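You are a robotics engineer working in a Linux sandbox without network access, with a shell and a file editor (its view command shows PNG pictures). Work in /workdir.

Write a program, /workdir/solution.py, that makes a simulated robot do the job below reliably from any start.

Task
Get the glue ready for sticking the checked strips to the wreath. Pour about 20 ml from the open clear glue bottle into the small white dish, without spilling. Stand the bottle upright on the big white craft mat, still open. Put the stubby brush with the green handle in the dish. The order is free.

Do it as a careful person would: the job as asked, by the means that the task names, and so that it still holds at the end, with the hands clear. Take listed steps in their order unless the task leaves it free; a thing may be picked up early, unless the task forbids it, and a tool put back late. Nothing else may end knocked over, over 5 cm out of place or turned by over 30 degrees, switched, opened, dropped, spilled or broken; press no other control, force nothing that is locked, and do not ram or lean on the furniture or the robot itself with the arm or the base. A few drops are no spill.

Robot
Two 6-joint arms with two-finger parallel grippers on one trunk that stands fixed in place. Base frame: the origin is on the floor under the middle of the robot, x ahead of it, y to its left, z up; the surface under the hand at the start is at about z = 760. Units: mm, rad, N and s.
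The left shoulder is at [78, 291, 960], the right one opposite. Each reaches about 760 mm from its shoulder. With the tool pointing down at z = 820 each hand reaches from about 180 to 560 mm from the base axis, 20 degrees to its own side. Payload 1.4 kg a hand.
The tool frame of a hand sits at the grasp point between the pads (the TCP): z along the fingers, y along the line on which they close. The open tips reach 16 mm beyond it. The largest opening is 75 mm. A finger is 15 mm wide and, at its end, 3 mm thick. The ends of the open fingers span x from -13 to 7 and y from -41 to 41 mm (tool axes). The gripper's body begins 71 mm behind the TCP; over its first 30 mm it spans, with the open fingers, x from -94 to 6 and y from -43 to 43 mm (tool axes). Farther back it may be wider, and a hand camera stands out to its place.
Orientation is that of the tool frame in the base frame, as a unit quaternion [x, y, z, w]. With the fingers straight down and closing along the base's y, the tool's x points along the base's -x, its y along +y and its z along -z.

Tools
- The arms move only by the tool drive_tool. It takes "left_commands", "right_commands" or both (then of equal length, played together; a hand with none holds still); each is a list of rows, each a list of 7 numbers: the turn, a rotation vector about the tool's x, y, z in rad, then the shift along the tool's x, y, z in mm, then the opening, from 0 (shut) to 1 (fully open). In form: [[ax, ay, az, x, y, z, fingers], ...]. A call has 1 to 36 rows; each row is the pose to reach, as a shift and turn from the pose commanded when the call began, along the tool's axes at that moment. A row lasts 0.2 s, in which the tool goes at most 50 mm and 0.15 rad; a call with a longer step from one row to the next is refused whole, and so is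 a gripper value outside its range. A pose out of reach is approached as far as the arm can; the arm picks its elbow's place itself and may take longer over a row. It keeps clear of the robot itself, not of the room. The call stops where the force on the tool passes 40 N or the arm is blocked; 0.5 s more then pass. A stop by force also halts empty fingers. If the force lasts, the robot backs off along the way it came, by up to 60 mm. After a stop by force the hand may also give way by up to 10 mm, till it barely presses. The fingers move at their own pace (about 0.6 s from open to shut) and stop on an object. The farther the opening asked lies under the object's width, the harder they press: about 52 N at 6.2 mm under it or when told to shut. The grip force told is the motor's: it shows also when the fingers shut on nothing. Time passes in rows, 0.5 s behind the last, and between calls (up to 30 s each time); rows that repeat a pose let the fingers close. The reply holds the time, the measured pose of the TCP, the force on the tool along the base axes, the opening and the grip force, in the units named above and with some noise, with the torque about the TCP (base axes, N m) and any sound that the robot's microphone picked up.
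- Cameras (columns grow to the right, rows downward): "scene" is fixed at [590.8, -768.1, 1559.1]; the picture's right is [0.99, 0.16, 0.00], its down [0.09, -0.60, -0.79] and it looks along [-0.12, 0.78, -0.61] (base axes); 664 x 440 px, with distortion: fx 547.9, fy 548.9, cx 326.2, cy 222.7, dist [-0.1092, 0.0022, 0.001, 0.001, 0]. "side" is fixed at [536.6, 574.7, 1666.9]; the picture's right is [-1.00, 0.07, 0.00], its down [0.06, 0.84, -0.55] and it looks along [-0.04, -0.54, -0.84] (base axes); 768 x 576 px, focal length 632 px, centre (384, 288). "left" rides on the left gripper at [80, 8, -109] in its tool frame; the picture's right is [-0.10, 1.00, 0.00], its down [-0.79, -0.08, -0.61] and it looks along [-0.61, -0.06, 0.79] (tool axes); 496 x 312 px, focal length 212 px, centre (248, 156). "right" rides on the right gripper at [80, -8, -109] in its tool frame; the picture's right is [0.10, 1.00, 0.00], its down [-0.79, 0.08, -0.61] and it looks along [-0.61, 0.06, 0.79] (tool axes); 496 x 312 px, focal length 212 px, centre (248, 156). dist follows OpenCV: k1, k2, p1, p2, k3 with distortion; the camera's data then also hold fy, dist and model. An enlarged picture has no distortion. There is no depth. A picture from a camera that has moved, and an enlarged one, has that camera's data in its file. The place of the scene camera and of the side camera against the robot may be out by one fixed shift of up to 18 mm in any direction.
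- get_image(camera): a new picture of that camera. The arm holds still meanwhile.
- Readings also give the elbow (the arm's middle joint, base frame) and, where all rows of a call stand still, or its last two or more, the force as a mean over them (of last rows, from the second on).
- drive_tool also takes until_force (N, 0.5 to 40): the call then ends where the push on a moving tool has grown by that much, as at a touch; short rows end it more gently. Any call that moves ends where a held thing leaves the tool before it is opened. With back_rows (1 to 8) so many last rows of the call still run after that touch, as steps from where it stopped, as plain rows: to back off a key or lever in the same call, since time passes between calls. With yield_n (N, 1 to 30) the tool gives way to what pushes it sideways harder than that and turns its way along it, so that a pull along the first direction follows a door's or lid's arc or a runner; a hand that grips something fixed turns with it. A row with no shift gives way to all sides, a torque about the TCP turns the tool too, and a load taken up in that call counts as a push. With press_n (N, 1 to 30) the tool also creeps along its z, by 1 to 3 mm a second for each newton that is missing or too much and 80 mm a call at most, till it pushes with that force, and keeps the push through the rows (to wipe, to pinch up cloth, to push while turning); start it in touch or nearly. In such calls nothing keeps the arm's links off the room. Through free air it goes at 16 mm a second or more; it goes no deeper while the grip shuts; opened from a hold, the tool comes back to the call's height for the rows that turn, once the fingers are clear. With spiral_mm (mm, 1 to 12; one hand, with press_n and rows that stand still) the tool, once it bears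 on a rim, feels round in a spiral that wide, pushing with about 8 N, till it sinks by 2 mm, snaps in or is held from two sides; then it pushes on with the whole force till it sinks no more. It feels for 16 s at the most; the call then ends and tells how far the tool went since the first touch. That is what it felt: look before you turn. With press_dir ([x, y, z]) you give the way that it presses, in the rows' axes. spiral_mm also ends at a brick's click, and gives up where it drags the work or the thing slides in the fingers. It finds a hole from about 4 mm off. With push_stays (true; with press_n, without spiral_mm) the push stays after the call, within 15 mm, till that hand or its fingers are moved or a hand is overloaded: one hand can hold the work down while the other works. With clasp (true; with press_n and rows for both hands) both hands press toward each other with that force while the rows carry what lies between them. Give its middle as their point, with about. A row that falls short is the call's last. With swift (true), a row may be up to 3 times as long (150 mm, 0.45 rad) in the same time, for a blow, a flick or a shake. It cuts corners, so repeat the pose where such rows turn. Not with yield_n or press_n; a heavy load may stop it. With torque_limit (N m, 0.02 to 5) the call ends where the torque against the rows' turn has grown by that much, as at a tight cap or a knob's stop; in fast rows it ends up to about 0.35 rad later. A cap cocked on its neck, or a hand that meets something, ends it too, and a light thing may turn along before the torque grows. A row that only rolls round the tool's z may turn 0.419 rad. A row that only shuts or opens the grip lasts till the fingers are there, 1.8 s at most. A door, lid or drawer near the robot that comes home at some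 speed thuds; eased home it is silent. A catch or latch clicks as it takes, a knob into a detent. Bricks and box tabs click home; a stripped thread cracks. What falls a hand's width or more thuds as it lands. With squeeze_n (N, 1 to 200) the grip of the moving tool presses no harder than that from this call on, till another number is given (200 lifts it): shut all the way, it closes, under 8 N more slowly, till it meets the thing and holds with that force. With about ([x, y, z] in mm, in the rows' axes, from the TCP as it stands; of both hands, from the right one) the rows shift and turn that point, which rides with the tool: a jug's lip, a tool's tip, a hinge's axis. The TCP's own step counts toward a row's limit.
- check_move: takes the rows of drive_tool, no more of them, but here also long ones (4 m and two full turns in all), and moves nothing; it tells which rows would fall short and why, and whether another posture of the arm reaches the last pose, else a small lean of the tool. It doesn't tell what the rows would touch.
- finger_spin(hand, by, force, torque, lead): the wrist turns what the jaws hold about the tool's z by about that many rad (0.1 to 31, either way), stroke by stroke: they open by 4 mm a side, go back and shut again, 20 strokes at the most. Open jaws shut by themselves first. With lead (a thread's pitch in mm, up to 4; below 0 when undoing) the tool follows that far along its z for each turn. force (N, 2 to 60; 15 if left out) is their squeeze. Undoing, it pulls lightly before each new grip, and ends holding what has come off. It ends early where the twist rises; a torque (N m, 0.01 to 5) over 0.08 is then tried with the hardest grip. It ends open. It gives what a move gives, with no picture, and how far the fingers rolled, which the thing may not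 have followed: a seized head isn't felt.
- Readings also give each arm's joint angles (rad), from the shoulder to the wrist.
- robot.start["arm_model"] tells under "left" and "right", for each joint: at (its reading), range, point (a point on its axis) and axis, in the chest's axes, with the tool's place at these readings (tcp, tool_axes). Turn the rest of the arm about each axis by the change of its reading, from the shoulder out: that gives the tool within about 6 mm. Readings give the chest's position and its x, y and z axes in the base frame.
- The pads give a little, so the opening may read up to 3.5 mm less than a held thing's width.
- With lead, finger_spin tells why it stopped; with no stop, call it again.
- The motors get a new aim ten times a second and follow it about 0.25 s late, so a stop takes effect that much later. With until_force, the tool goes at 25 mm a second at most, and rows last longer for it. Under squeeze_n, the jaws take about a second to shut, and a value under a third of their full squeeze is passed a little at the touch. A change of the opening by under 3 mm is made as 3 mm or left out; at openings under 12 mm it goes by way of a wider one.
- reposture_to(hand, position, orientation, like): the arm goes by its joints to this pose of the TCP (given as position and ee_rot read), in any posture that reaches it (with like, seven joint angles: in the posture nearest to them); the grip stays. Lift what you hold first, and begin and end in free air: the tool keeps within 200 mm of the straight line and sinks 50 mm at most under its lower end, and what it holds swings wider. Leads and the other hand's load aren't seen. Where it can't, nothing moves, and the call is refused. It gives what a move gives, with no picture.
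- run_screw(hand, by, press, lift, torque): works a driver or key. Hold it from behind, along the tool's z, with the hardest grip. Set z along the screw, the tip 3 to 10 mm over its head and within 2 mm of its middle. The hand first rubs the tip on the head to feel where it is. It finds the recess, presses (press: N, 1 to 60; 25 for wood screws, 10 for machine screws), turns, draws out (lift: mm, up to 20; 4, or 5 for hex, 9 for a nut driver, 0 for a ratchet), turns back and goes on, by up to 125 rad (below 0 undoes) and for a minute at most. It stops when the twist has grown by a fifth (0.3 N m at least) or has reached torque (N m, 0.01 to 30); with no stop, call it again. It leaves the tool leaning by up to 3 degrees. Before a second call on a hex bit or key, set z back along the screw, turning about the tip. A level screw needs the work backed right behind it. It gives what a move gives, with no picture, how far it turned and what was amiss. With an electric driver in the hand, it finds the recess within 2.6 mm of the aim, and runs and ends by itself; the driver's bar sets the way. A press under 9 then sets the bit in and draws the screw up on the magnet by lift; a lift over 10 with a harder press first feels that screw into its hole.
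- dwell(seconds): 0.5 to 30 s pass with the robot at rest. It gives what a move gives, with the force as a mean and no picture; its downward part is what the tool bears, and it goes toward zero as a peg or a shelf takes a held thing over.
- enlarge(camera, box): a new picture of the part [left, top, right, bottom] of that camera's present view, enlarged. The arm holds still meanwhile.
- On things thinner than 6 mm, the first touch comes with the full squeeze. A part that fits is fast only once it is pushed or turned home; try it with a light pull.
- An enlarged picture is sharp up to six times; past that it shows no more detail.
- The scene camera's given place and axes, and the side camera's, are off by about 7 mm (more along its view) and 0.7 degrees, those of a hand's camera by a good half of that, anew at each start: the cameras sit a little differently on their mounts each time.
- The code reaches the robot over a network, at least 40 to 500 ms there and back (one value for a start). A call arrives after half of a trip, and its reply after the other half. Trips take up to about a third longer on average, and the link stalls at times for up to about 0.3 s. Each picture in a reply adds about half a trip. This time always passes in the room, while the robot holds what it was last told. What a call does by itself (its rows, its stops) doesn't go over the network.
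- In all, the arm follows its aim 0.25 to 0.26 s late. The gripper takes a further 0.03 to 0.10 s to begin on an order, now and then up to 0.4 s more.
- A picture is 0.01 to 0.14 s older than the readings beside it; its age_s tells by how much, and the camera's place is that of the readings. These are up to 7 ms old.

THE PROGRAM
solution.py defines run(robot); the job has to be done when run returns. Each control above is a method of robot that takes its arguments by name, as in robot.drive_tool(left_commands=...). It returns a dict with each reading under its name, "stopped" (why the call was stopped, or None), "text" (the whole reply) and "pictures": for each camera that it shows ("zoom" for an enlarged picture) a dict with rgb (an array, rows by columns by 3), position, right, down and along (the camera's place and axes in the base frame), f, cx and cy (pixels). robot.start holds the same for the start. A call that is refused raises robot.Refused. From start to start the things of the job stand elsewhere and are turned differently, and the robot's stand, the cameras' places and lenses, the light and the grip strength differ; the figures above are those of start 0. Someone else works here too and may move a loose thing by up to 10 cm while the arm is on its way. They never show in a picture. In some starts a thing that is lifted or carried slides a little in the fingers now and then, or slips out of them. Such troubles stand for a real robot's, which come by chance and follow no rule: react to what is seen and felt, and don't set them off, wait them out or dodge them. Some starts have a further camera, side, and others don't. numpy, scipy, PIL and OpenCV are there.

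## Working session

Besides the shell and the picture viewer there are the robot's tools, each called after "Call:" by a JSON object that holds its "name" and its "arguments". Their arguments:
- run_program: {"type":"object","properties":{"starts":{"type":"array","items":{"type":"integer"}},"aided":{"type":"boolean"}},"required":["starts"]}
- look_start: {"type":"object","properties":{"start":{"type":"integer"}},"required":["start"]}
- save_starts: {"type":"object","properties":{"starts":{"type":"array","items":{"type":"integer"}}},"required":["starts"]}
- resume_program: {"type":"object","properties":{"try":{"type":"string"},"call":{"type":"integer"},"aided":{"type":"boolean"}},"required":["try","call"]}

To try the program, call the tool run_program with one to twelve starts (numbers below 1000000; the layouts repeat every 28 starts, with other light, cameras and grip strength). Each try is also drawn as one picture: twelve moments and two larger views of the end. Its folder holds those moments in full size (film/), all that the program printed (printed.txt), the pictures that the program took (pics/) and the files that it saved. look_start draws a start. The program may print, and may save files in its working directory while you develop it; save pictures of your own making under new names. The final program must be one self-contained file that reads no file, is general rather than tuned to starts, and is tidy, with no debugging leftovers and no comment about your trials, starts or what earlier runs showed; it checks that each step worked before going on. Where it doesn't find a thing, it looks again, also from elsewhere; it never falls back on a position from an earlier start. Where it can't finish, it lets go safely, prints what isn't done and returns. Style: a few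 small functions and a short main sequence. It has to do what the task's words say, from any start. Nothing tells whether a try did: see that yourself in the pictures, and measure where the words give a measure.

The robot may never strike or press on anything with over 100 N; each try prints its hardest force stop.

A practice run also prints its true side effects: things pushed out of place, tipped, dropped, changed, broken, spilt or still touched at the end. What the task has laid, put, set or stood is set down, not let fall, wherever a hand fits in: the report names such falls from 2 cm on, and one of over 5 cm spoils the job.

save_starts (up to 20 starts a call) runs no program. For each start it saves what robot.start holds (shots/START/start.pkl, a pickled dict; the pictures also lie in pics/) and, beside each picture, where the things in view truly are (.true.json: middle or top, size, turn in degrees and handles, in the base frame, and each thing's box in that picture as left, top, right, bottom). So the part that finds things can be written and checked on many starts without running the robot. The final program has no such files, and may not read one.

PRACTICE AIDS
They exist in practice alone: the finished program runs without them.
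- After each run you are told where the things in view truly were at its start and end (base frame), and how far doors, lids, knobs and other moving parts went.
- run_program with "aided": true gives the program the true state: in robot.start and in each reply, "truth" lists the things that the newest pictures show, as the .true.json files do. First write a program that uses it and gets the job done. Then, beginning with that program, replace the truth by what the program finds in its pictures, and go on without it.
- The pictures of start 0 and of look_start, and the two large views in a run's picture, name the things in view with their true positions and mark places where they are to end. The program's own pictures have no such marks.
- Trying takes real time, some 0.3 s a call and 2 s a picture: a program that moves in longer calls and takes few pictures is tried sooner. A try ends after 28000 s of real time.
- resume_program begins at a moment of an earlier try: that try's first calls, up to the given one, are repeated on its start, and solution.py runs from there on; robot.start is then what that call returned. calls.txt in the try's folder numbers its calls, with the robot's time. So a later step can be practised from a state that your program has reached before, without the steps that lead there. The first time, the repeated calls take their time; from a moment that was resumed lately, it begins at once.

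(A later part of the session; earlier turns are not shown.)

```bash
cd /workdir; cat > truth.py <<'E'
import json,glob,pickle,numpy as np
def truth(s):
    T={}
    for f in sorted(glob.glob(f'/workdir/shots/{s}/pics/*.true.json')):
        for t in json.load(open(f))['things']:
            T.setdefault(t['name'],t)
    return T
def start(s): return pickle.load(open(f'/workdir/shots/{s}/start.pkl','rb'))
if __name__=='__main__':
  for s in range(40):
    T=truth(s); d=start(s)
    print(s,list(d['pictures']), 'L',d['left_position'],'R',d['right_position'], d['chest position'])
    for n in ['tacky glue bottle','glue dish','stubby brush','craft mat','glue bottle cap']:
        t=T.get(n)
        if t: print('    ',n,t['centre'],t['size'],t['yaw'],t['foot_top_z'])
E
python3 truth.py; python3 -c "import scipy,cv2,numpy;print(scipy.__version__,cv2.__version__,numpy.__version__)"; python3 -c "import matplotlib"; python3 -c "import torch"; python3 -c "import sklearn"
```

```text
0 ['scene', 'right', 'left', 'side'] L [288.1, 167.4, 999.9] R [268.4, -452.1, 996.5] [0.0, -0.0, 959.9]
     tacky glue bottle [399.0, -186.0, 818.0] [45.0, 45.0, 116.0] 26.0 [760.0, 876.0]
     glue dish [399.0, 126.0, 775.0] [76.0, 74.0, 29.0] 29.0 [760.0, 789.0]
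     stubby brush [381.0, -19.0, 767.0] [69.0, 29.0, 14.0] -60.0 [760.0, 774.0]
     craft mat [783.0, 52.0, 761.0] [638.0, 429.0, 2.0] -90.0 [760.0, 762.0]
     glue bottle cap [350.0, -280.0, 779.0] [26.0, 26.0, 38.0] -90.0 [760.0, 798.0]
1 ['scene', 'right', 'left', 'side'] L [313.7, 117.6, 999.7] R [303.3, -137.2, 999.3] [-0.2, 0.1, 960.0]
     tacky glue bottle [358.0, -175.0, 818.0] [45.0, 45.0, 116.0] 5.0 [760.0, 876.0]
     glue dish [473.0, -27.0, 775.0] [76.0, 74.0, 29.0] -119.0 [760.0, 789.0]
     stubby brush [262.0, -7.0, 767.0] [69.0, 29.0, 14.0] 80.0 [760.0, 774.0]
     craft mat [783.0, 52.0, 761.0] [638.0, 429.0, 2.0] -90.0 [760.0, 762.0]
     glue bottle cap [350.0, -280.0, 779.0] [26.0, 26.0, 38.0] -90.0 [760.0, 798.0]
2 ['scene', 'right', 'left', 'side'] L [289.3, 164.7, 999.6] R [297.7, -149.1, 999.3] [0.1, -0.1, 960.2]
     tacky glue bottle [369.0, -86.0, 818.0] [45.0, 45.0, 116.0] -125.0 [760.0, 876.0]
     glue dish [350.0, 129.0, 775.0] [76.0, 74.0, 29.0] -106.0 [760.0, 789.0]
     stubby brush [333.0, -159.0, 767.0] [69.0, 29.0, 14.0] 160.0 [760.0, 774.0]
     craft mat [733.0, 52.0, 761.0] [638.0, 429.0, 2.0] -90.0 [760.0, 762.0]
     glue bottle cap [300.0, -280.0, 779.0] [26.0, 26.0, 38.0] -90.0 [760.0, 798.0]
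3 ['scene', 'right', 'left', 'side'] L [245.8, 116.3, 1030.3] R [256.3, -91.3, 999.8] [0.0, 0.0, 960.0]
     tacky glue bottle [730.0, -48.0, 818.0] [45.0, 45.0, 116.0] -96.0 [760.0, 876.0]
     glue dish [438.0, -5.0, 775.0] [76.0, 74.0, 29.0] -127.0 [760.0, 789.0]
     stubby brush [579.0, -220.0, 767.0] [69.0, 29.0, 14.0] 18.0 [760.0, 774.0]
     craft mat [764.0, 273.0, 761.0] [638.0, 429.0, 2.0] -45.0 [760.0, 762.0]
4 ['scene', 'right', 'left', 'side'] L [268.8, 53.1, 1000.3] R [324.9, -222.5, 999.2] [-0.1, -0.2, 960.1]
     tacky glue bottle [358.0, -217.0, 818.0] [45.0, 45.0, 116.0] -30.0 [760.0, 876.0]
     glue dish [425.0, 6.0, 775.0] [76.0, 74.0, 29.0] 156.0 [760.0, 789.0]
     stubby brush [203.0, -148.0, 767.0] [69.0, 29.0, 14.0] -94.0 [760.0, 774.0]
     craft mat [733.0, 52.0, 761.0] [638.0, 429.0, 2.0] -90.0 [760.0, 762.0]
     glue bottle cap [300.0, -280.0, 779.0] [26.0, 26.0, 38.0] -90.0 [760.0, 798.0]
5 ['scene', 'right', 'left', 'side'] L [295.4, 155.1, 1001.0] R [270.6, -450.5, 1019.7] [-0.1, -0.0, 959.9]
     tacky glue bottle [371.0, -169.0, 818.0] [45.0, 45.0, 116.0] -139.0 [760.0, 876.0]
     glue dish [288.0, 101.0, 775.0] [76.0, 74.0, 29.0] 3.0 [760.0, 789.0]
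     stubby brush [276.0, -29.0, 767.0] [69.0, 29.0, 14.0] -77.0 [760.0, 774.0]
     craft mat [733.0, 102.0, 761.0] [638.0, 429.0, 2.0] -90.0 [760.0, 762.0]
     glue bottle cap [300.0, -230.0, 779.0] [26.0, 26.0, 38.0] -90.0 [760.0, 798.0]
6 ['scene', 'right', 'left', 'side'] L [301.1, 140.8, 999.0] R [299.5, -146.2, 999.8] [-0.0, 0.2, 960.0]
     tacky glue bottle [361.0, -59.0, 818.0] [45.0, 45.0, 116.0] 153.0 [760.0, 876.0]
     glue dish [392.0, 84.0, 775.0] [76.0, 74.0, 29.0] 66.0 [760.0, 789.0]
     stubby brush [290.0, -141.0, 767.0] [69.0, 29.0, 14.0] 150.0 [760.0, 774.0]
     craft mat [783.0, 52.0, 761.0] [638.0, 429.0, 2.0] -90.0 [760.0, 762.0]
     glue bottle cap [350.0, -280.0, 779.0] [26.0, 26.0, 38.0] -90.0 [760.0, 798.0]
7 ['scene', 'right', 'left', 'side'] L [259.6, 81.9, 1000.4] R [289.9, -163.0, 999.4] [0.0, 0.0, 959.8]
     tacky glue bottle [296.0, -213.0, 818.0] [45.0, 45.0, 116.0] 110.0 [760.0, 876.0]
     glue dish [325.0, 53.0, 775.0] [76.0, 74.0, 29.0] -171.0 [760.0, 789.0]
     stubby brush [269.0, -89.0, 767.0] [69.0, 29.0, 14.0] -72.0 [760.0, 774.0]
     craft mat [733.0, 2.0, 761.0] [638.0, 429.0, 2.0] -90.0 [760.0, 762.0]
     glue bottle cap [300.0, -330.0, 779.0] [26.0, 26.0, 38.0] -90.0 [760.0, 798.0]
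8 ['scene', 'right', 'left', 'side'] L [262.6, 78.4, 999.6] R [233.2, -492.8, 998.0] [0.1, -0.1, 960.0]
     tacky glue bottle [323.0, -273.0, 818.0] [45.0, 45.0, 116.0] 47.0 [760.0, 876.0]
     glue dish [417.0, 22.0, 775.0] [76.0, 74.0, 29.0] 93.0 [760.0, 789.0]
     stubby brush [365.0, -130.0, 767.0] [69.0, 29.0, 14.0] 141.0 [760.0, 774.0]
     craft mat [683.0, 2.0, 761.0] [638.0, 429.0, 2.0] -90.0 [760.0, 762.0]
     glue bottle cap [250.0, -330.0, 779.0] [26.0, 26.0, 38.0] -90.0 [760.0, 798.0]
9 ['scene', 'right', 'left', 'side'] L [315.7, 387.8, 999.1] R [398.0, -298.0, 884.6] [-0.1, -0.0, 960.0]
     tacky glue bottle [429.0, 190.0, 818.0] [45.0, 45.0, 116.0] 32.0 [760.0, 876.0]
     glue dish [211.0, 163.0, 775.0] [76.0, 74.0, 29.0] 33.0 [760.0, 789.0]
     stubby brush [338.0, 49.0, 767.0] [69.0, 29.0, 14.0] -70.0 [760.0, 774.0]
     craft mat [446.0, 520.0, 761.0] [638.0, 429.0, 2.0] -45.0 [760.0, 762.0]
     glue bottle cap [375.0, -21.0, 779.0] [26.0, 26.0, 38.0] -45.0 [760.0, 798.0]
10 ['scene', 'right', 'left', 'side'] L [272.3, 12.7, 1000.9] R [296.2, -262.2, 1034.1] [-0.1, 0.2, 960.1]
     tacky glue bottle [431.0, -223.0, 818.0] [45.0, 45.0, 116.0] -1.0 [760.0, 876.0]
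     glue dish [412.0, -104.0, 775.0] [76.0, 74.0, 29.0] 164.0 [760.0, 789.0]
     stubby brush [237.0, -176.0, 767.0] [69.0, 29.0, 14.0] 150.0 [760.0, 774.0]
     craft mat [683.0, 2.0, 761.0] [638.0, 429.0, 2.0] -90.0 [760.0, 762.0]
     glue bottle cap [250.0, -330.0, 779.0] [26.0, 26.0, 38.0] -90.0 [760.0, 798.0]
11 ['scene', 'right', 'left', 'side'] L [258.3, 84.5, 999.6] R [321.2, -229.8, 999.1] [0.0, 0.0, 960.1]
     tacky glue bottle [400.0, -322.0, 818.0] [45.0, 45.0, 116.0] 171.0 [760.0, 876.0]
     glue dish [422.0, 25.0, 775.0] [76.0, 74.0, 29.0] -35.0 [760.0, 789.0]
     stubby brush [293.0, -137.0, 767.0] [69.0, 29.0, 14.0] 62.0 [760.0, 774.0]
     craft mat [733.0, 2.0, 761.0] [638.0, 429.0, 2.0] -90.0 [760.0, 762.0]
     glue bottle cap [300.0, -330.0, 779.0] [26.0, 26.0, 38.0] -90.0 [760.0, 798.0]
12 ['scene', 'right', 'left', 'side'] L [310.1, 124.7, 1000.1] R [255.3, -473.5, 1001.8] [0.1, -0.0, 960.0]
     tacky glue bottle [411.0, -243.0, 818.0] [45.0, 45.0, 116.0] 42.0 [760.0, 876.0]
     glue dish [344.0, 83.0, 775.0] [76.0, 74.0, 29.0] 128.0 [760.0, 789.0]
     stubby brush [314.0, -82.0, 767.0] [69.0, 29.0, 14.0] 31.0 [760.0, 774.0]
     craft mat [783.0, 52.0, 761.0] [638.0, 429.0, 2.0] -90.0 [760.0, 762.0]
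     glue bottle cap [350.0, -280.0, 779.0] [26.0, 26.0, 38.0] -90.0 [760.0, 798.0]
13 ['scene', 'right', 'left', 'side'] L [297.6, 144.8, 1019.7] R [259.3, -468.8, 997.8] [-0.0, 0.1, 960.2]
     tacky glue bottle [400.0, -291.0, 818.0] [45.0, 45.0, 116.0] 120.0 [760.0, 876.0]
     glue dish [314.0, 115.0, 775.0] [76.0, 74.0, 29.0] -88.0 [760.0, 789.0]
     stubby brush [211.0, -40.0, 767.0] [69.0, 29.0, 14.0] 161.0 [760.0, 774.0]
     craft mat [733.0, 52.0, 761.0] [638.0, 429.0, 2.0] -90.0 [760.0, 762.0]
     glue bottle cap [300.0, -280.0, 779.0] [26.0, 26.0, 38.0] -90.0 [760.0, 798.0]
14 ['scene', 'right', 'left', 'side'] L [304.0, 139.9, 999.7] R [264.5, -457.6, 996.1] [-0.1, -0.1, 959.9]
     tacky glue bottle [456.0, -138.0, 818.0] [45.0, 45.0, 116.0] -109.0 [760.0, 876.0]
     glue dish [351.0, 66.0, 775.0] [76.0, 74.0, 29.0] -166.0 [760.0, 789.0]
     stubby brush [393.0, -52.0, 767.0] [69.0, 29.0, 14.0] 125.0 [760.0, 774.0]
     craft mat [783.0, 102.0, 761.0] [638.0, 429.0, 2.0] -90.0 [760.0, 762.0]
     glue bottle cap [350.0, -230.0, 779.0] [26.0, 26.0, 38.0] -90.0 [760.0, 798.0]
15 ['scene', 'right', 'left', 'side'] L [303.1, 137.0, 1000.0] R [254.9, -473.9, 997.7] [0.1, 0.0, 960.0]
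     tacky glue bottle [417.0, -203.0, 818.0] [45.0, 45.0, 116.0] -141.0 [760.0, 876.0]
     glue dish [382.0, 127.0, 775.0] [76.0, 74.0, 29.0] -153.0 [760.0, 789.0]
     stubby brush [278.0, -214.0, 767.0] [69.0, 29.0, 14.0] -170.0 [760.0, 774.0]
     craft mat [783.0, 52.0, 761.0] [638.0, 429.0, 2.0] -90.0 [760.0, 762.0]
     glue bottle cap [350.0, -280.0, 779.0] [26.0, 26.0, 38.0] -90.0 [760.0, 798.0]
16 ['scene', 'right', 'left', 'side'] L [257.3, 87.1, 999.7] R [291.6, -159.4, 999.4] [-0.1, -0.0, 960.0]
     tacky glue bottle [323.0, -224.0, 818.0] [45.0, 45.0, 116.0] -58.0 [760.0, 876.0]
     glue dish [465.0, 8.0, 775.0] [76.0, 74.0, 29.0] 121.0 [760.0, 789.0]
     stubby brush [313.0, -52.0, 767.0] [69.0, 29.0, 14.0] 161.0 [760.0, 774.0]
     craft mat [733.0, 52.0, 761.0] [638.0, 429.0, 2.0] -90.0 [760.0, 762.0]
     glue bottle cap [300.0, -280.0, 779.0] [26.0, 26.0, 38.0] -90.0 [760.0, 798.0]
17 ['scene', 'right', 'left', 'side'] L [256.2, 91.2, 1001.1] R [305.0, -143.5, 1003.1] [-0.1, 0.0, 959.9]
     tacky glue bottle [391.0, -60.0, 818.0] [45.0, 45.0, 116.0] 8.0 [760.0, 876.0]
     glue dish [297.0, 69.0, 775.0] [76.0, 74.0, 29.0] -70.0 [760.0, 789.0]
     stubby brush [282.0, -141.0, 767.0] [69.0, 29.0, 14.0] 177.0 [760.0, 774.0]
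     craft mat [733.0, 102.0, 761.0] [638.0, 429.0, 2.0] -90.0 [760.0, 762.0]
     glue bottle cap [300.0, -230.0, 779.0] [26.0, 26.0, 38.0] -90.0 [760.0, 798.0]
18 ['scene', 'right', 'left', 'side'] L [305.1, 300.5, 999.1] R [274.4, -325.9, 998.7] [-0.2, 0.2, 959.9]
     tacky glue bottle [149.0, -473.0, 818.0] [45.0, 45.0, 116.0] 161.0 [760.0, 876.0]
     glue dish [348.0, -180.0, 775.0] [76.0, 74.0, 29.0] 140.0 [760.0, 789.0]
     stubby brush [221.0, -410.0, 767.0] [69.0, 29.0, 14.0] -160.0 [760.0, 774.0]
     craft mat [591.0, -517.0, 761.0] [638.0, 429.0, 2.0] -135.0 [760.0, 762.0]
     glue bottle cap [50.0, -445.0, 779.0] [26.0, 26.0, 38.0] -135.0 [760.0, 798.0]
19 ['scene', 'right', 'left', 'side'] L [285.8, 174.8, 999.5] R [269.7, -450.9, 996.6] [-0.1, 0.1, 959.9]
     tacky glue bottle [642.0, -16.0, 818.0] [45.0, 45.0, 116.0] -165.0 [760.0, 876.0]
     glue dish [513.0, 41.0, 775.0] [76.0, 74.0, 29.0] -161.0 [760.0, 789.0]
     stubby brush [500.0, -181.0, 767.0] [69.0, 29.0, 14.0] 142.0 [760.0, 774.0]
     craft mat [764.0, 273.0, 761.0] [638.0, 429.0, 2.0] -45.0 [760.0, 762.0]
20 ['scene', 'right', 'left', 'side'] L [262.2, 77.8, 999.3] R [329.2, -217.0, 999.6] [-0.0, -0.0, 960.0]
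     tacky glue bottle [386.0, -240.0, 818.0] [45.0, 45.0, 116.0] 61.0 [760.0, 876.0]
     glue dish [378.0, -46.0, 775.0] [76.0, 74.0, 29.0] -22.0 [760.0, 789.0]
     stubby brush [384.0, -164.0, 767.0] [69.0, 29.0, 14.0] -6.0 [760.0, 774.0]
     craft mat [733.0, 52.0, 761.0] [638.0, 429.0, 2.0] -90.0 [760.0, 762.0]
     glue bottle cap [300.0, -280.0, 779.0] [26.0, 26.0, 38.0] -90.0 [760.0, 798.0]
21 ['scene', 'right', 'left', 'side'] L [305.9, 300.6, 1033.7] R [160.7, -546.3, 1033.7] [-0.0, -0.1, 960.1]
     tacky glue bottle [146.0, -470.0, 818.0] [45.0, 45.0, 116.0] 3.0 [760.0, 876.0]
     glue dish [378.0, -195.0, 775.0] [76.0, 74.0, 29.0] 105.0 [760.0, 789.0]
     stubby brush [206.0, -252.0, 767.0] [69.0, 29.0, 14.0] -81.0 [760.0, 774.0]
     craft mat [591.0, -517.0, 761.0] [638.0, 429.0, 2.0] -135.0 [760.0, 762.0]
22 ['scene', 'right', 'left', 'side'] L [257.0, 92.3, 1020.6] R [302.4, -149.3, 1002.7] [0.1, 0.0, 960.0]
     tacky glue bottle [640.0, -29.0, 818.0] [45.0, 45.0, 116.0] 63.0 [760.0, 876.0]
     glue dish [487.0, -63.0, 775.0] [76.0, 74.0, 29.0] 6.0 [760.0, 789.0]
     stubby brush [582.0, -189.0, 767.0] [69.0, 29.0, 14.0] 87.0 [760.0, 774.0]
     craft mat [764.0, 273.0, 761.0] [638.0, 429.0, 2.0] -45.0 [760.0, 762.0]
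23 ['scene', 'right', 'left', 'side'] L [264.7, 71.5, 1024.5] R [250.9, -478.2, 997.4] [-0.1, -0.1, 959.9]
     tacky glue bottle [395.0, -262.0, 818.0] [45.0, 45.0, 116.0] 22.0 [760.0, 876.0]
     glue dish [422.0, 32.0, 775.0] [76.0, 74.0, 29.0] -97.0 [760.0, 789.0]
     stubby brush [280.0, 35.0, 767.0] [69.0, 29.0, 14.0] 94.0 [760.0, 774.0]
     craft mat [733.0, 2.0, 761.0] [638.0, 429.0, 2.0] -90.0 [760.0, 762.0]
     glue bottle cap [300.0, -330.0, 779.0] [26.0, 26.0, 38.0] -90.0 [760.0, 798.0]
24 ['scene', 'right', 'left', 'side'] L [265.6, 290.1, 998.2] R [397.7, -301.8, 884.0] [-0.1, 0.1, 960.3]
     tacky glue bottle [387.0, 185.0, 818.0] [45.0, 45.0, 116.0] 147.0 [760.0, 876.0]
     glue dish [223.0, 222.0, 775.0] [76.0, 74.0, 29.0] 20.0 [760.0, 789.0]
     stubby brush [228.0, 15.0, 767.0] [69.0, 29.0, 14.0] -15.0 [760.0, 774.0]
     craft mat [446.0, 520.0, 761.0] [638.0, 429.0, 2.0] -45.0 [760.0, 762.0]
     glue bottle cap [375.0, -21.0, 779.0] [26.0, 26.0, 38.0] -45.0 [760.0, 798.0]
25 ['scene', 'right', 'left', 'side'] L [308.2, 133.3, 1000.0] R [263.4, -73.5, 999.5] [-0.0, -0.1, 959.9]
     tacky glue bottle [283.0, -106.0, 818.0] [45.0, 45.0, 116.0] -169.0 [760.0, 876.0]
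     glue dish [371.0, 67.0, 775.0] [76.0, 74.0, 29.0] -139.0 [760.0, 789.0]
     stubby brush [448.0, -34.0, 767.0] [69.0, 29.0, 14.0] -25.0 [760.0, 774.0]
     craft mat [733.0, 102.0, 761.0] [638.0, 429.0, 2.0] -90.0 [760.0, 762.0]
     glue bottle cap [300.0, -230.0, 779.0] [26.0, 26.0, 38.0] -90.0 [760.0, 798.0]
26 ['scene', 'right', 'left', 'side'] L [282.4, 176.6, 999.2] R [269.6, -47.2, 999.6] [0.1, -0.0, 960.0]
     tacky glue bottle [306.0, -24.0, 818.0] [45.0, 45.0, 116.0] -105.0 [760.0, 876.0]
     glue dish [348.0, 143.0, 775.0] [76.0, 74.0, 29.0] 91.0 [760.0, 789.0]
     stubby brush [220.0, -104.0, 767.0] [69.0, 29.0, 14.0] 40.0 [760.0, 774.0]
     craft mat [683.0, 102.0, 761.0] [638.0, 429.0, 2.0] -90.0 [760.0, 762.0]
     glue bottle cap [250.0, -230.0, 779.0] [26.0, 26.0, 38.0] -90.0 [760.0, 798.0]
27 ['scene', 'right', 'left', 'side'] L [323.6, 354.3, 1000.1] R [271.4, 10.5, 998.7] [-0.0, -0.1, 960.0]
     tacky glue bottle [377.0, 274.0, 818.0] [45.0, 45.0, 116.0] -55.0 [760.0, 876.0]
     glue dish [240.0, 203.0, 775.0] [76.0, 74.0, 29.0] 72.0 [760.0, 789.0]
     stubby brush [353.0, 21.0, 767.0] [69.0, 29.0, 14.0] -144.0 [760.0, 774.0]
     craft mat [517.0, 520.0, 761.0] [638.0, 429.0, 2.0] -45.0 [760.0, 762.0]
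     glue bottle cap [445.0, -21.0, 779.0] [26.0, 26.0, 38.0] -45.0 [760.0, 798.0]
28 ['scene', 'right', 'left', 'side'] L [291.2, 161.4, 999.6] R [300.6, -139.6, 998.9] [-0.1, 0.0, 959.8]
     tacky glue bottle [399.0, -186.0, 818.0] [45.0, 45.0, 116.0] 26.0 [760.0, 876.0]
     glue dish [399.0, 126.0, 775.0] [76.0, 74.0, 29.0] 29.0 [760.0, 789.0]
     stubby brush [381.0, -19.0, 767.0] [69.0, 29.0, 14.0] -60.0 [760.0, 774.0]
     craft mat [783.0, 52.0, 761.0] [638.0, 429.0, 2.0] -90.0 [760.0, 762.0]
     glue bottle cap [350.0, -280.0, 779.0] [26.0, 26.0, 38.0] -90.0 [760.0, 798.0]
29 ['scene', 'right', 'left', 'side'] L [265.0, 70.0, 1024.8] R [286.3, -171.2, 999.4] [-0.2, -0.1, 959.8]
     tacky glue bottle [358.0, -175.0, 818.0] [45.0, 45.0, 116.0] 5.0 [760.0, 876.0]
     glue dish [473.0, -27.0, 775.0] [76.0, 74.0, 29.0] -119.0 [760.0, 789.0]
     stubby brush [262.0, -7.0, 767.0] [69.0, 29.0, 14.0] 80.0 [760.0, 774.0]
     craft mat [783.0, 52.0, 761.0] [638.0, 429.0, 2.0] -90.0 [760.0, 762.0]
     glue bottle cap [350.0, -280.0, 779.0] [26.0, 26.0, 38.0] -90.0 [760.0, 798.0]
30 ['scene', 'right', 'left', 'side'] L [248.7, 115.7, 1031.1] R [299.5, -145.4, 999.2] [-0.0, 0.0, 960.0]
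     tacky glue bottle [369.0, -86.0, 818.0] [45.0, 45.0, 116.0] -125.0 [760.0, 876.0]
     glue dish [350.0, 129.0, 775.0] [76.0, 74.0, 29.0] -106.0 [760.0, 789.0]
     stubby brush [333.0, -159.0, 767.0] [69.0, 29.0, 14.0] 160.0 [760.0, 774.0]
     craft mat [733.0, 52.0, 761.0] [638.0, 429.0, 2.0] -90.0 [760.0, 762.0]
     glue bottle cap [300.0, -280.0, 779.0] [26.0, 26.0, 38.0] -90.0 [760.0, 798.0]
31 ['scene', 'right', 'left', 'side'] L [298.5, 149.7, 999.1] R [255.1, -94.0, 999.6] [-0.0, -0.0, 959.9]
     tacky glue bottle [730.0, -48.0, 818.0] [45.0, 45.0, 116.0] -96.0 [760.0, 876.0]
     glue dish [438.0, -5.0, 775.0] [76.0, 74.0, 29.0] -127.0 [760.0, 789.0]
     stubby brush [579.0, -220.0, 767.0] [69.0, 29.0, 14.0] 18.0 [760.0, 774.0]
     craft mat [764.0, 273.0, 761.0] [638.0, 429.0, 2.0] -45.0 [760.0, 762.0]
32 ['scene', 'right', 'left', 'side'] L [264.7, 70.2, 999.9] R [303.8, -146.6, 1002.5] [-0.1, -0.1, 959.9]
     tacky glue bottle [358.0, -217.0, 818.0] [45.0, 45.0, 116.0] -30.0 [760.0, 876.0]
     glue dish [425.0, 6.0, 775.0] [76.0, 74.0, 29.0] 156.0 [760.0, 789.0]
     stubby brush [203.0, -148.0, 767.0] [69.0, 29.0, 14.0] -94.0 [760.0, 774.0]
     craft mat [733.0, 52.0, 761.0] [638.0, 429.0, 2.0] -90.0 [760.0, 762.0]
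     glue bottle cap [300.0, -280.0, 779.0] [26.0, 26.0, 38.0] -90.0 [760.0, 798.0]
33 ['scene', 'right', 'left', 'side'] L [307.3, 129.7, 1001.5] R [302.1, -136.0, 999.0] [0.0, -0.0, 960.1]
     tacky glue bottle [371.0, -169.0, 818.0] [45.0, 45.0, 116.0] -139.0 [760.0, 876.0]
     glue dish [288.0, 101.0, 775.0] [76.0, 74.0, 29.0] 3.0 [760.0, 789.0]
     stubby brush [276.0, -29.0, 767.0] [69.0, 29.0, 14.0] -77.0 [760.0, 774.0]
     craft mat [733.0, 102.0, 761.0] [638.0, 429.0, 2.0] -90.0 [760.0, 762.0]
     glue bottle cap [300.0, -230.0, 779.0] [26.0, 26.0, 38.0] -90.0 [760.0, 798.0]
34 ['scene', 'right', 'left', 'side'] L [305.3, 130.1, 999.4] R [303.0, -139.0, 999.6] [-0.1, -0.0, 960.1]
     tacky glue bottle [361.0, -59.0, 818.0] [45.0, 45.0, 116.0] 153.0 [760.0, 876.0]
     glue dish [392.0, 84.0, 775.0] [76.0, 74.0, 29.0] 66.0 [760.0, 789.0]
     stubby brush [290.0, -141.0, 767.0] [69.0, 29.0, 14.0] 150.0 [760.0, 774.0]
     craft mat [783.0, 52.0, 761.0] [638.0, 429.0, 2.0] -90.0 [760.0, 762.0]
     glue bottle cap [350.0, -280.0, 779.0] [26.0, 26.0, 38.0] -90.0 [760.0, 798.0]
35 ['scene', 'right', 'left', 'side'] L [267.2, 59.8, 1000.1] R [288.7, -165.3, 1024.1] [-0.0, 0.1, 959.9]
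     tacky glue bottle [296.0, -213.0, 818.0] [45.0, 45.0, 116.0] 110.0 [760.0, 876.0]
     glue dish [325.0, 53.0, 775.0] [76.0, 74.0, 29.0] -171.0 [760.0, 789.0]
     stubby brush [269.0, -89.0, 767.0] [69.0, 29.0, 14.0] -72.0 [760.0, 774.0]
     craft mat [733.0, 2.0, 761.0] [638.0, 429.0, 2.0] -90.0 [760.0, 762.0]
     glue bottle cap [300.0, -330.0, 779.0] [26.0, 26.0, 38.0] -90.0 [760.0, 798.0]
36 ['scene', 'right', 'left', 'side'] L [265.6, 58.9, 999.9] R [283.0, -177.6, 999.1] [-0.0, -0.1, 959.9]
     tacky glue bottle [323.0, -273.0, 818.0] [45.0, 45.0, 116.0] 47.0 [760.0, 876.0]
     glue dish [417.0, 22.0, 775.0] [76.0, 74.0, 29.0] 93.0 [760.0, 789.0]
     stubby brush [365.0, -130.0, 767.0] [69.0, 29.0, 14.0] 141.0 [760.0, 774.0]
     craft mat [683.0, 2.0, 761.0] [638.0, 429.0, 2.0] -90.0 [760.0, 762.0]
     glue bottle cap [250.0, -330.0, 779.0] [26.0, 26.0, 38.0] -90.0 [760.0, 798.0]
37 ['scene', 'right', 'left', 'side'] L [315.9, 364.8, 998.4] R [398.1, -300.4, 884.3] [0.0, 0.1, 959.9]
     tacky glue bottle [429.0, 190.0, 818.0] [45.0, 45.0, 116.0] 32.0 [760.0, 876.0]
     glue dish [211.0, 163.0, 775.0] [76.0, 74.0, 29.0] 33.0 [760.0, 789.0]
     stubby brush [338.0, 49.0, 767.0] [69.0, 29.0, 14.0] -70.0 [760.0, 774.0]
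     craft mat [446.0, 520.0, 761.0] [638.0, 429.0, 2.0] -45.0 [760.0, 762.0]
     glue bottle cap [375.0, -21.0, 779.0] [26.0, 26.0, 38.0] -45.0 [760.0, 798.0]
38 ['scene', 'right', 'left', 'side'] L [271.2, 28.4, 1000.6] R [325.2, -226.0, 999.5] [-0.2, -0.1, 960.1]
     tacky glue bottle [431.0, -223.0, 818.0] [45.0, 45.0, 116.0] -1.0 [760.0, 876.0]
     glue dish [412.0, -104.0, 775.0] [76.0, 74.0, 29.0] 164.0 [760.0, 789.0]
     stubby brush [237.0, -176.0, 767.0] [69.0, 29.0, 14.0] 150.0 [760.0, 774.0]
     craft mat [683.0, 2.0, 761.0] [638.0, 429.0, 2.0] -90.0 [760.0, 762.0]
     glue bottle cap [250.0, -330.0, 779.0] [26.0, 26.0, 38.0] -90.0 [760.0, 798.0]
39 ['scene', 'right', 'left', 'side'] L [270.4, 46.0, 999.8] R [229.9, -495.0, 998.3] [-0.0, 0.2, 960.0]
     tacky glue bottle [400.0, -322.0, 818.0] [45.0, 45.0, 116.0] 171.0 [760.0, 876.0]
     glue dish [422.0, 25.0, 775.0] [76.0, 74.0, 29.0] -35.0 [760.0, 789.0]
     stubby brush [293.0, -137.0, 767.0] [69.0, 29.0, 14.0] 62.0 [760.0, 774.0]
     craft mat [733.0, 2.0, 761.0] [638.0, 429.0, 2.0] -90.0 [760.0, 762.0]
     glue bottle cap [300.0, -330.0, 779.0] [26.0, 26.0, 38.0] -90.0 [760.0, 798.0]
1.16.1 4.12.0 2.3.5Traceback (most recent call last):
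  File "<string>", line 1, in <module>
    import matplotlib
ModuleNotFoundError: No module named 'matplotlib'
Traceback (most recent call last):
  File "<string>", line 1, in <module>
    import torch
ModuleNotFoundError: No module named 'torch'
Traceback (most recent call last):
  File "<string>", line 1, in <module>
    import sklearn
ModuleNotFoundError: No module named 'sklearn'
```

```bash
cd /workdir; mkdir -p v; cat > sheet.py <<'E'
import cv2,numpy as np,sys
def sheet(files,out,cols,scale=1.0,labels=None):
    ims=[cv2.imread(f) if isinstance(f,str) else f for f in files]
    ims=[cv2.resize(i,None,fx=scale,fy=scale,interpolation=cv2.INTER_AREA if scale<1 else cv2.INTER_CUBIC) for i in ims]
    h=max(i.shape[0] for i in ims); w=max(i.shape[1] for i in ims)
    rows=(len(ims)+cols-1)//cols
    S=np.zeros((rows*h,cols*w,3),np.uint8)
    for k,i in enumerate(ims):
        r,c=divmod(k,cols); S[r*h:r*h+i.shape[0],c*w:c*w+i.shape[1]]=i
        if labels: cv2.putText(S,str(labels[k]),(c*w+4,r*h+16),0,0.55,(0,255,255),2)
    cv2.imwrite(out,S)
if __name__=='__main__':
    sheet(sys.argv[4:],sys.argv[1],int(sys.argv[2]),float(sys.argv[3]),[f.split('/')[-1][:-4] for f in sys.argv[4:]])
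E
python3 -c "
from sheet import sheet
S=[1,2,3,8,9,18,19,21,27]
sheet([f'shots/{s}/pics/000_scene.png' for s in S],'v/a.png',3,1,S)
sheet([f'shots/{s}/pics/000_side.png' for s in S],'v/b.png',3,0.85,S)
"
```

```text
(no output)
```

View /workdir/v/a.png

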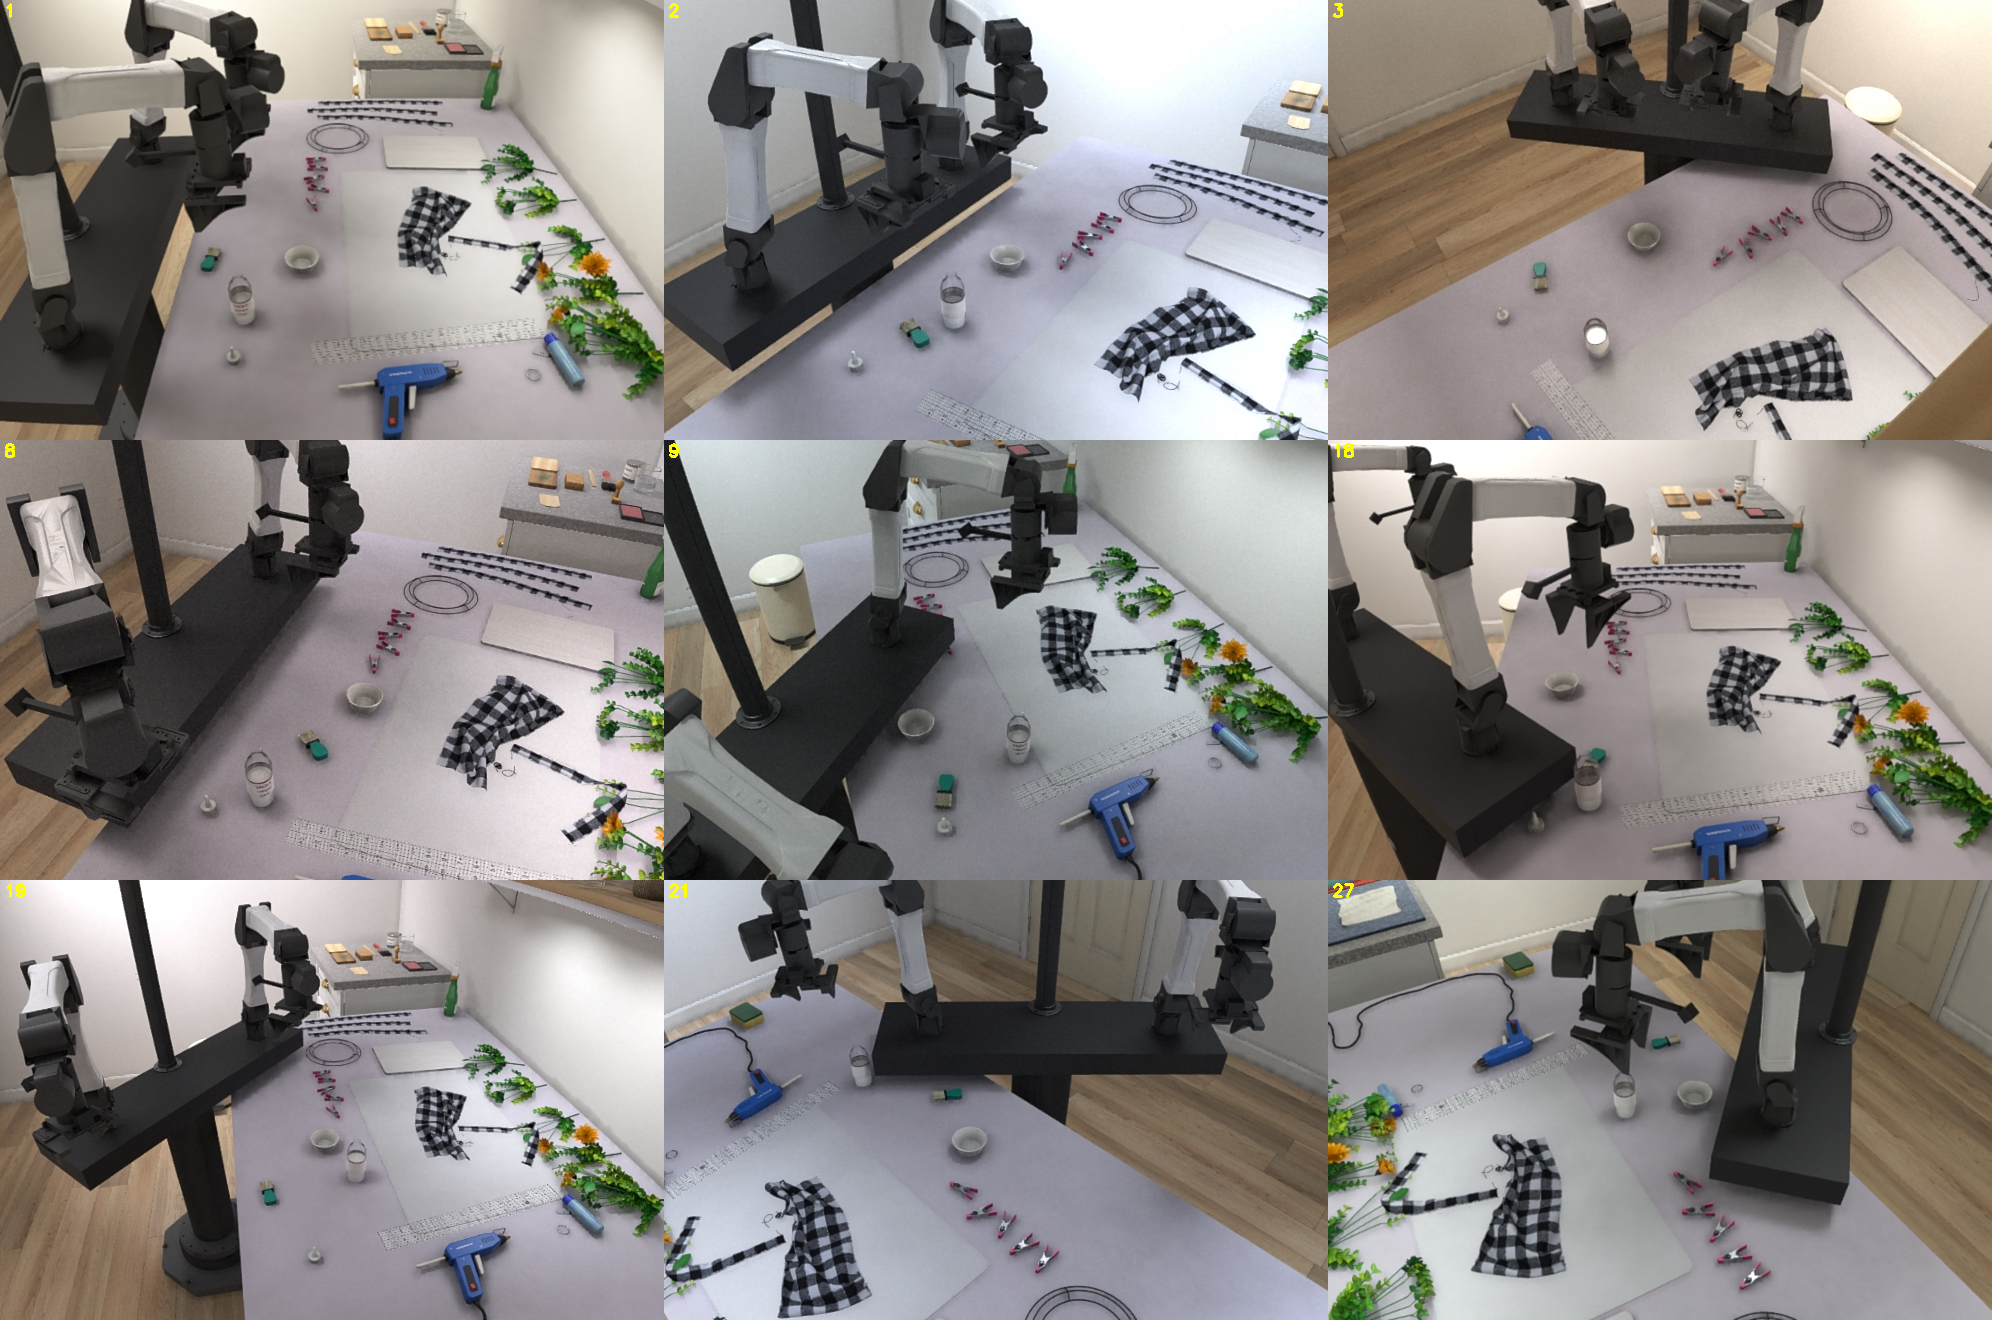

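View /workdir/v/b.png

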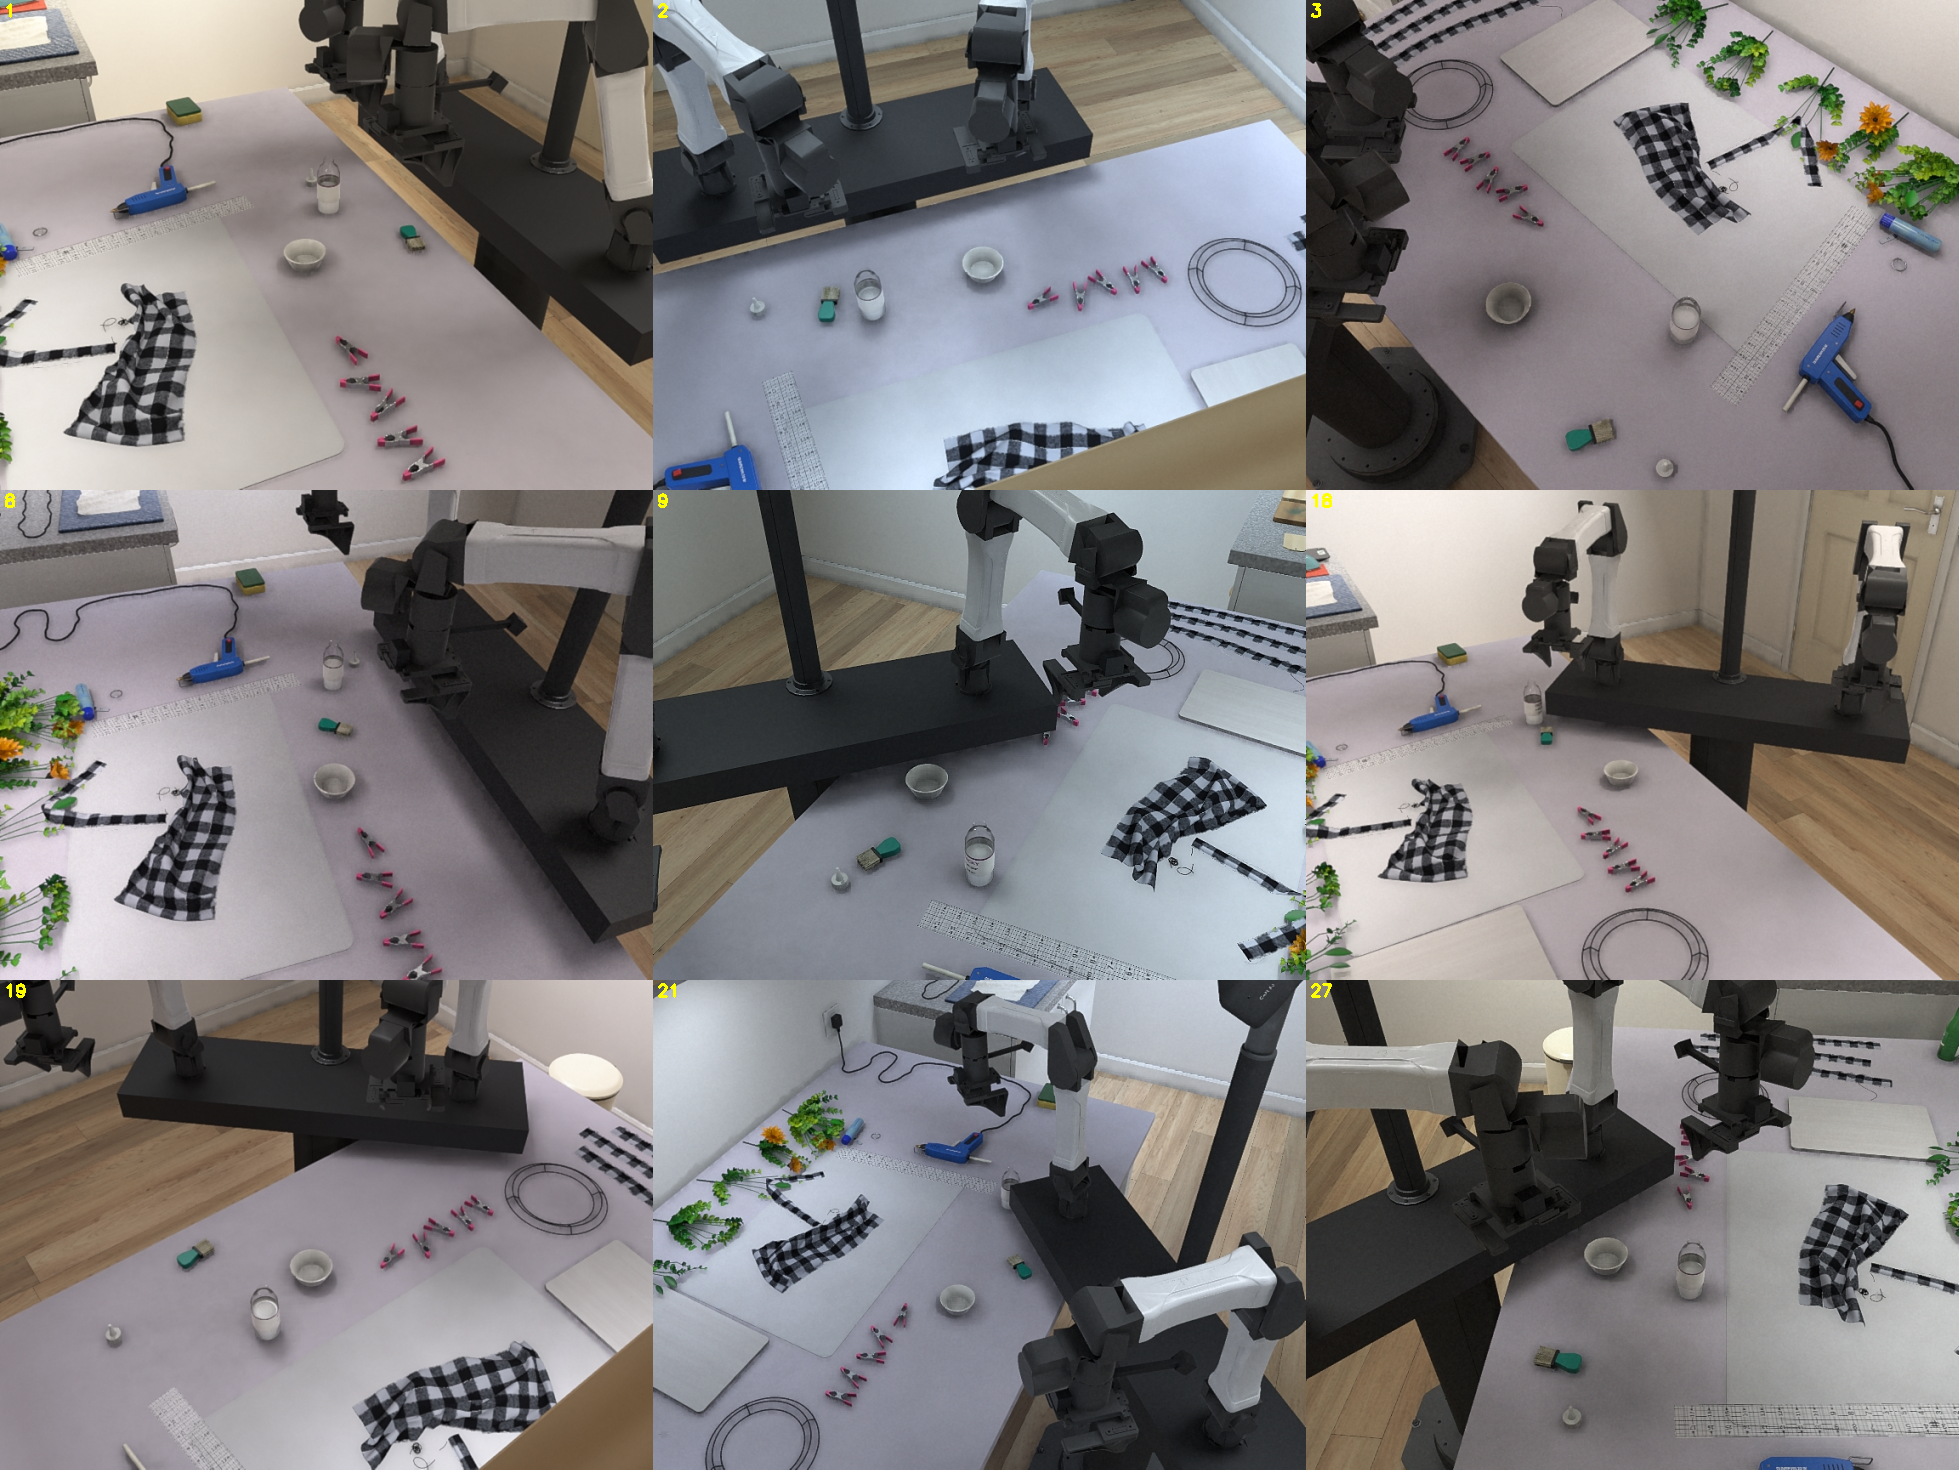

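```bash
cd /workdir; cat > solution.py <<'E'
import numpy as np
def proj(c,P):
    d=np.array(P,float)-c['position']
    x,y=d@c['right']/(d@c['along']),d@c['down']/(d@c['along'])
    if 'dist' in c:
        k=c['dist']; r=x*x+y*y; s=1+k[0]*r+k[1]*r*r
        x,y=x*s,y*s
    return c['cx']+c['f']*x,c['cy']+c.get('fy',c['f'])*y
def run(robot):
    print(robot.start.keys())
    print(robot.start['truth'])
    T={t['name']:t for t in robot.start['truth']}
    for cam in ('scene','side'):
        c=robot.start['pictures'][cam]
        for n in ('tacky glue bottle','glue dish','stubby brush'):
            u,v=proj(c,T[n]['centre'])
            h=45
            r=robot.enlarge(camera=cam,box=[int(u-h),int(v-h),int(u+h),int(v+h)])
            z=r['pictures']['zoom']
            print(cam,n,u,v,{k:(a if k!='rgb' else a.shape) for k,a in z.items()})
    print(r['text'])
    print(r.keys())
    r=robot.drive_tool(right_commands=[[0,0,0,0,0,10*i,1] for i in range(1,5)])
    print(r['text']); print(r.keys(), r['pictures'].keys())
    r=robot.check_move(right_commands=[[0,0,0,-500,0,10,1]])
    print(r)
    r=robot.dwell(seconds=1)
    print(r['text'])
    r=robot.get_image(camera='right')
    print(r['text'])
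    r=robot.enlarge(camera='right',box=[200,100,400,250])
    z=r['pictures']['zoom']
    print({k:(a if k!='rgb' else a.shape) for k,a in z.items()})
E
```

```text
(no output)
```

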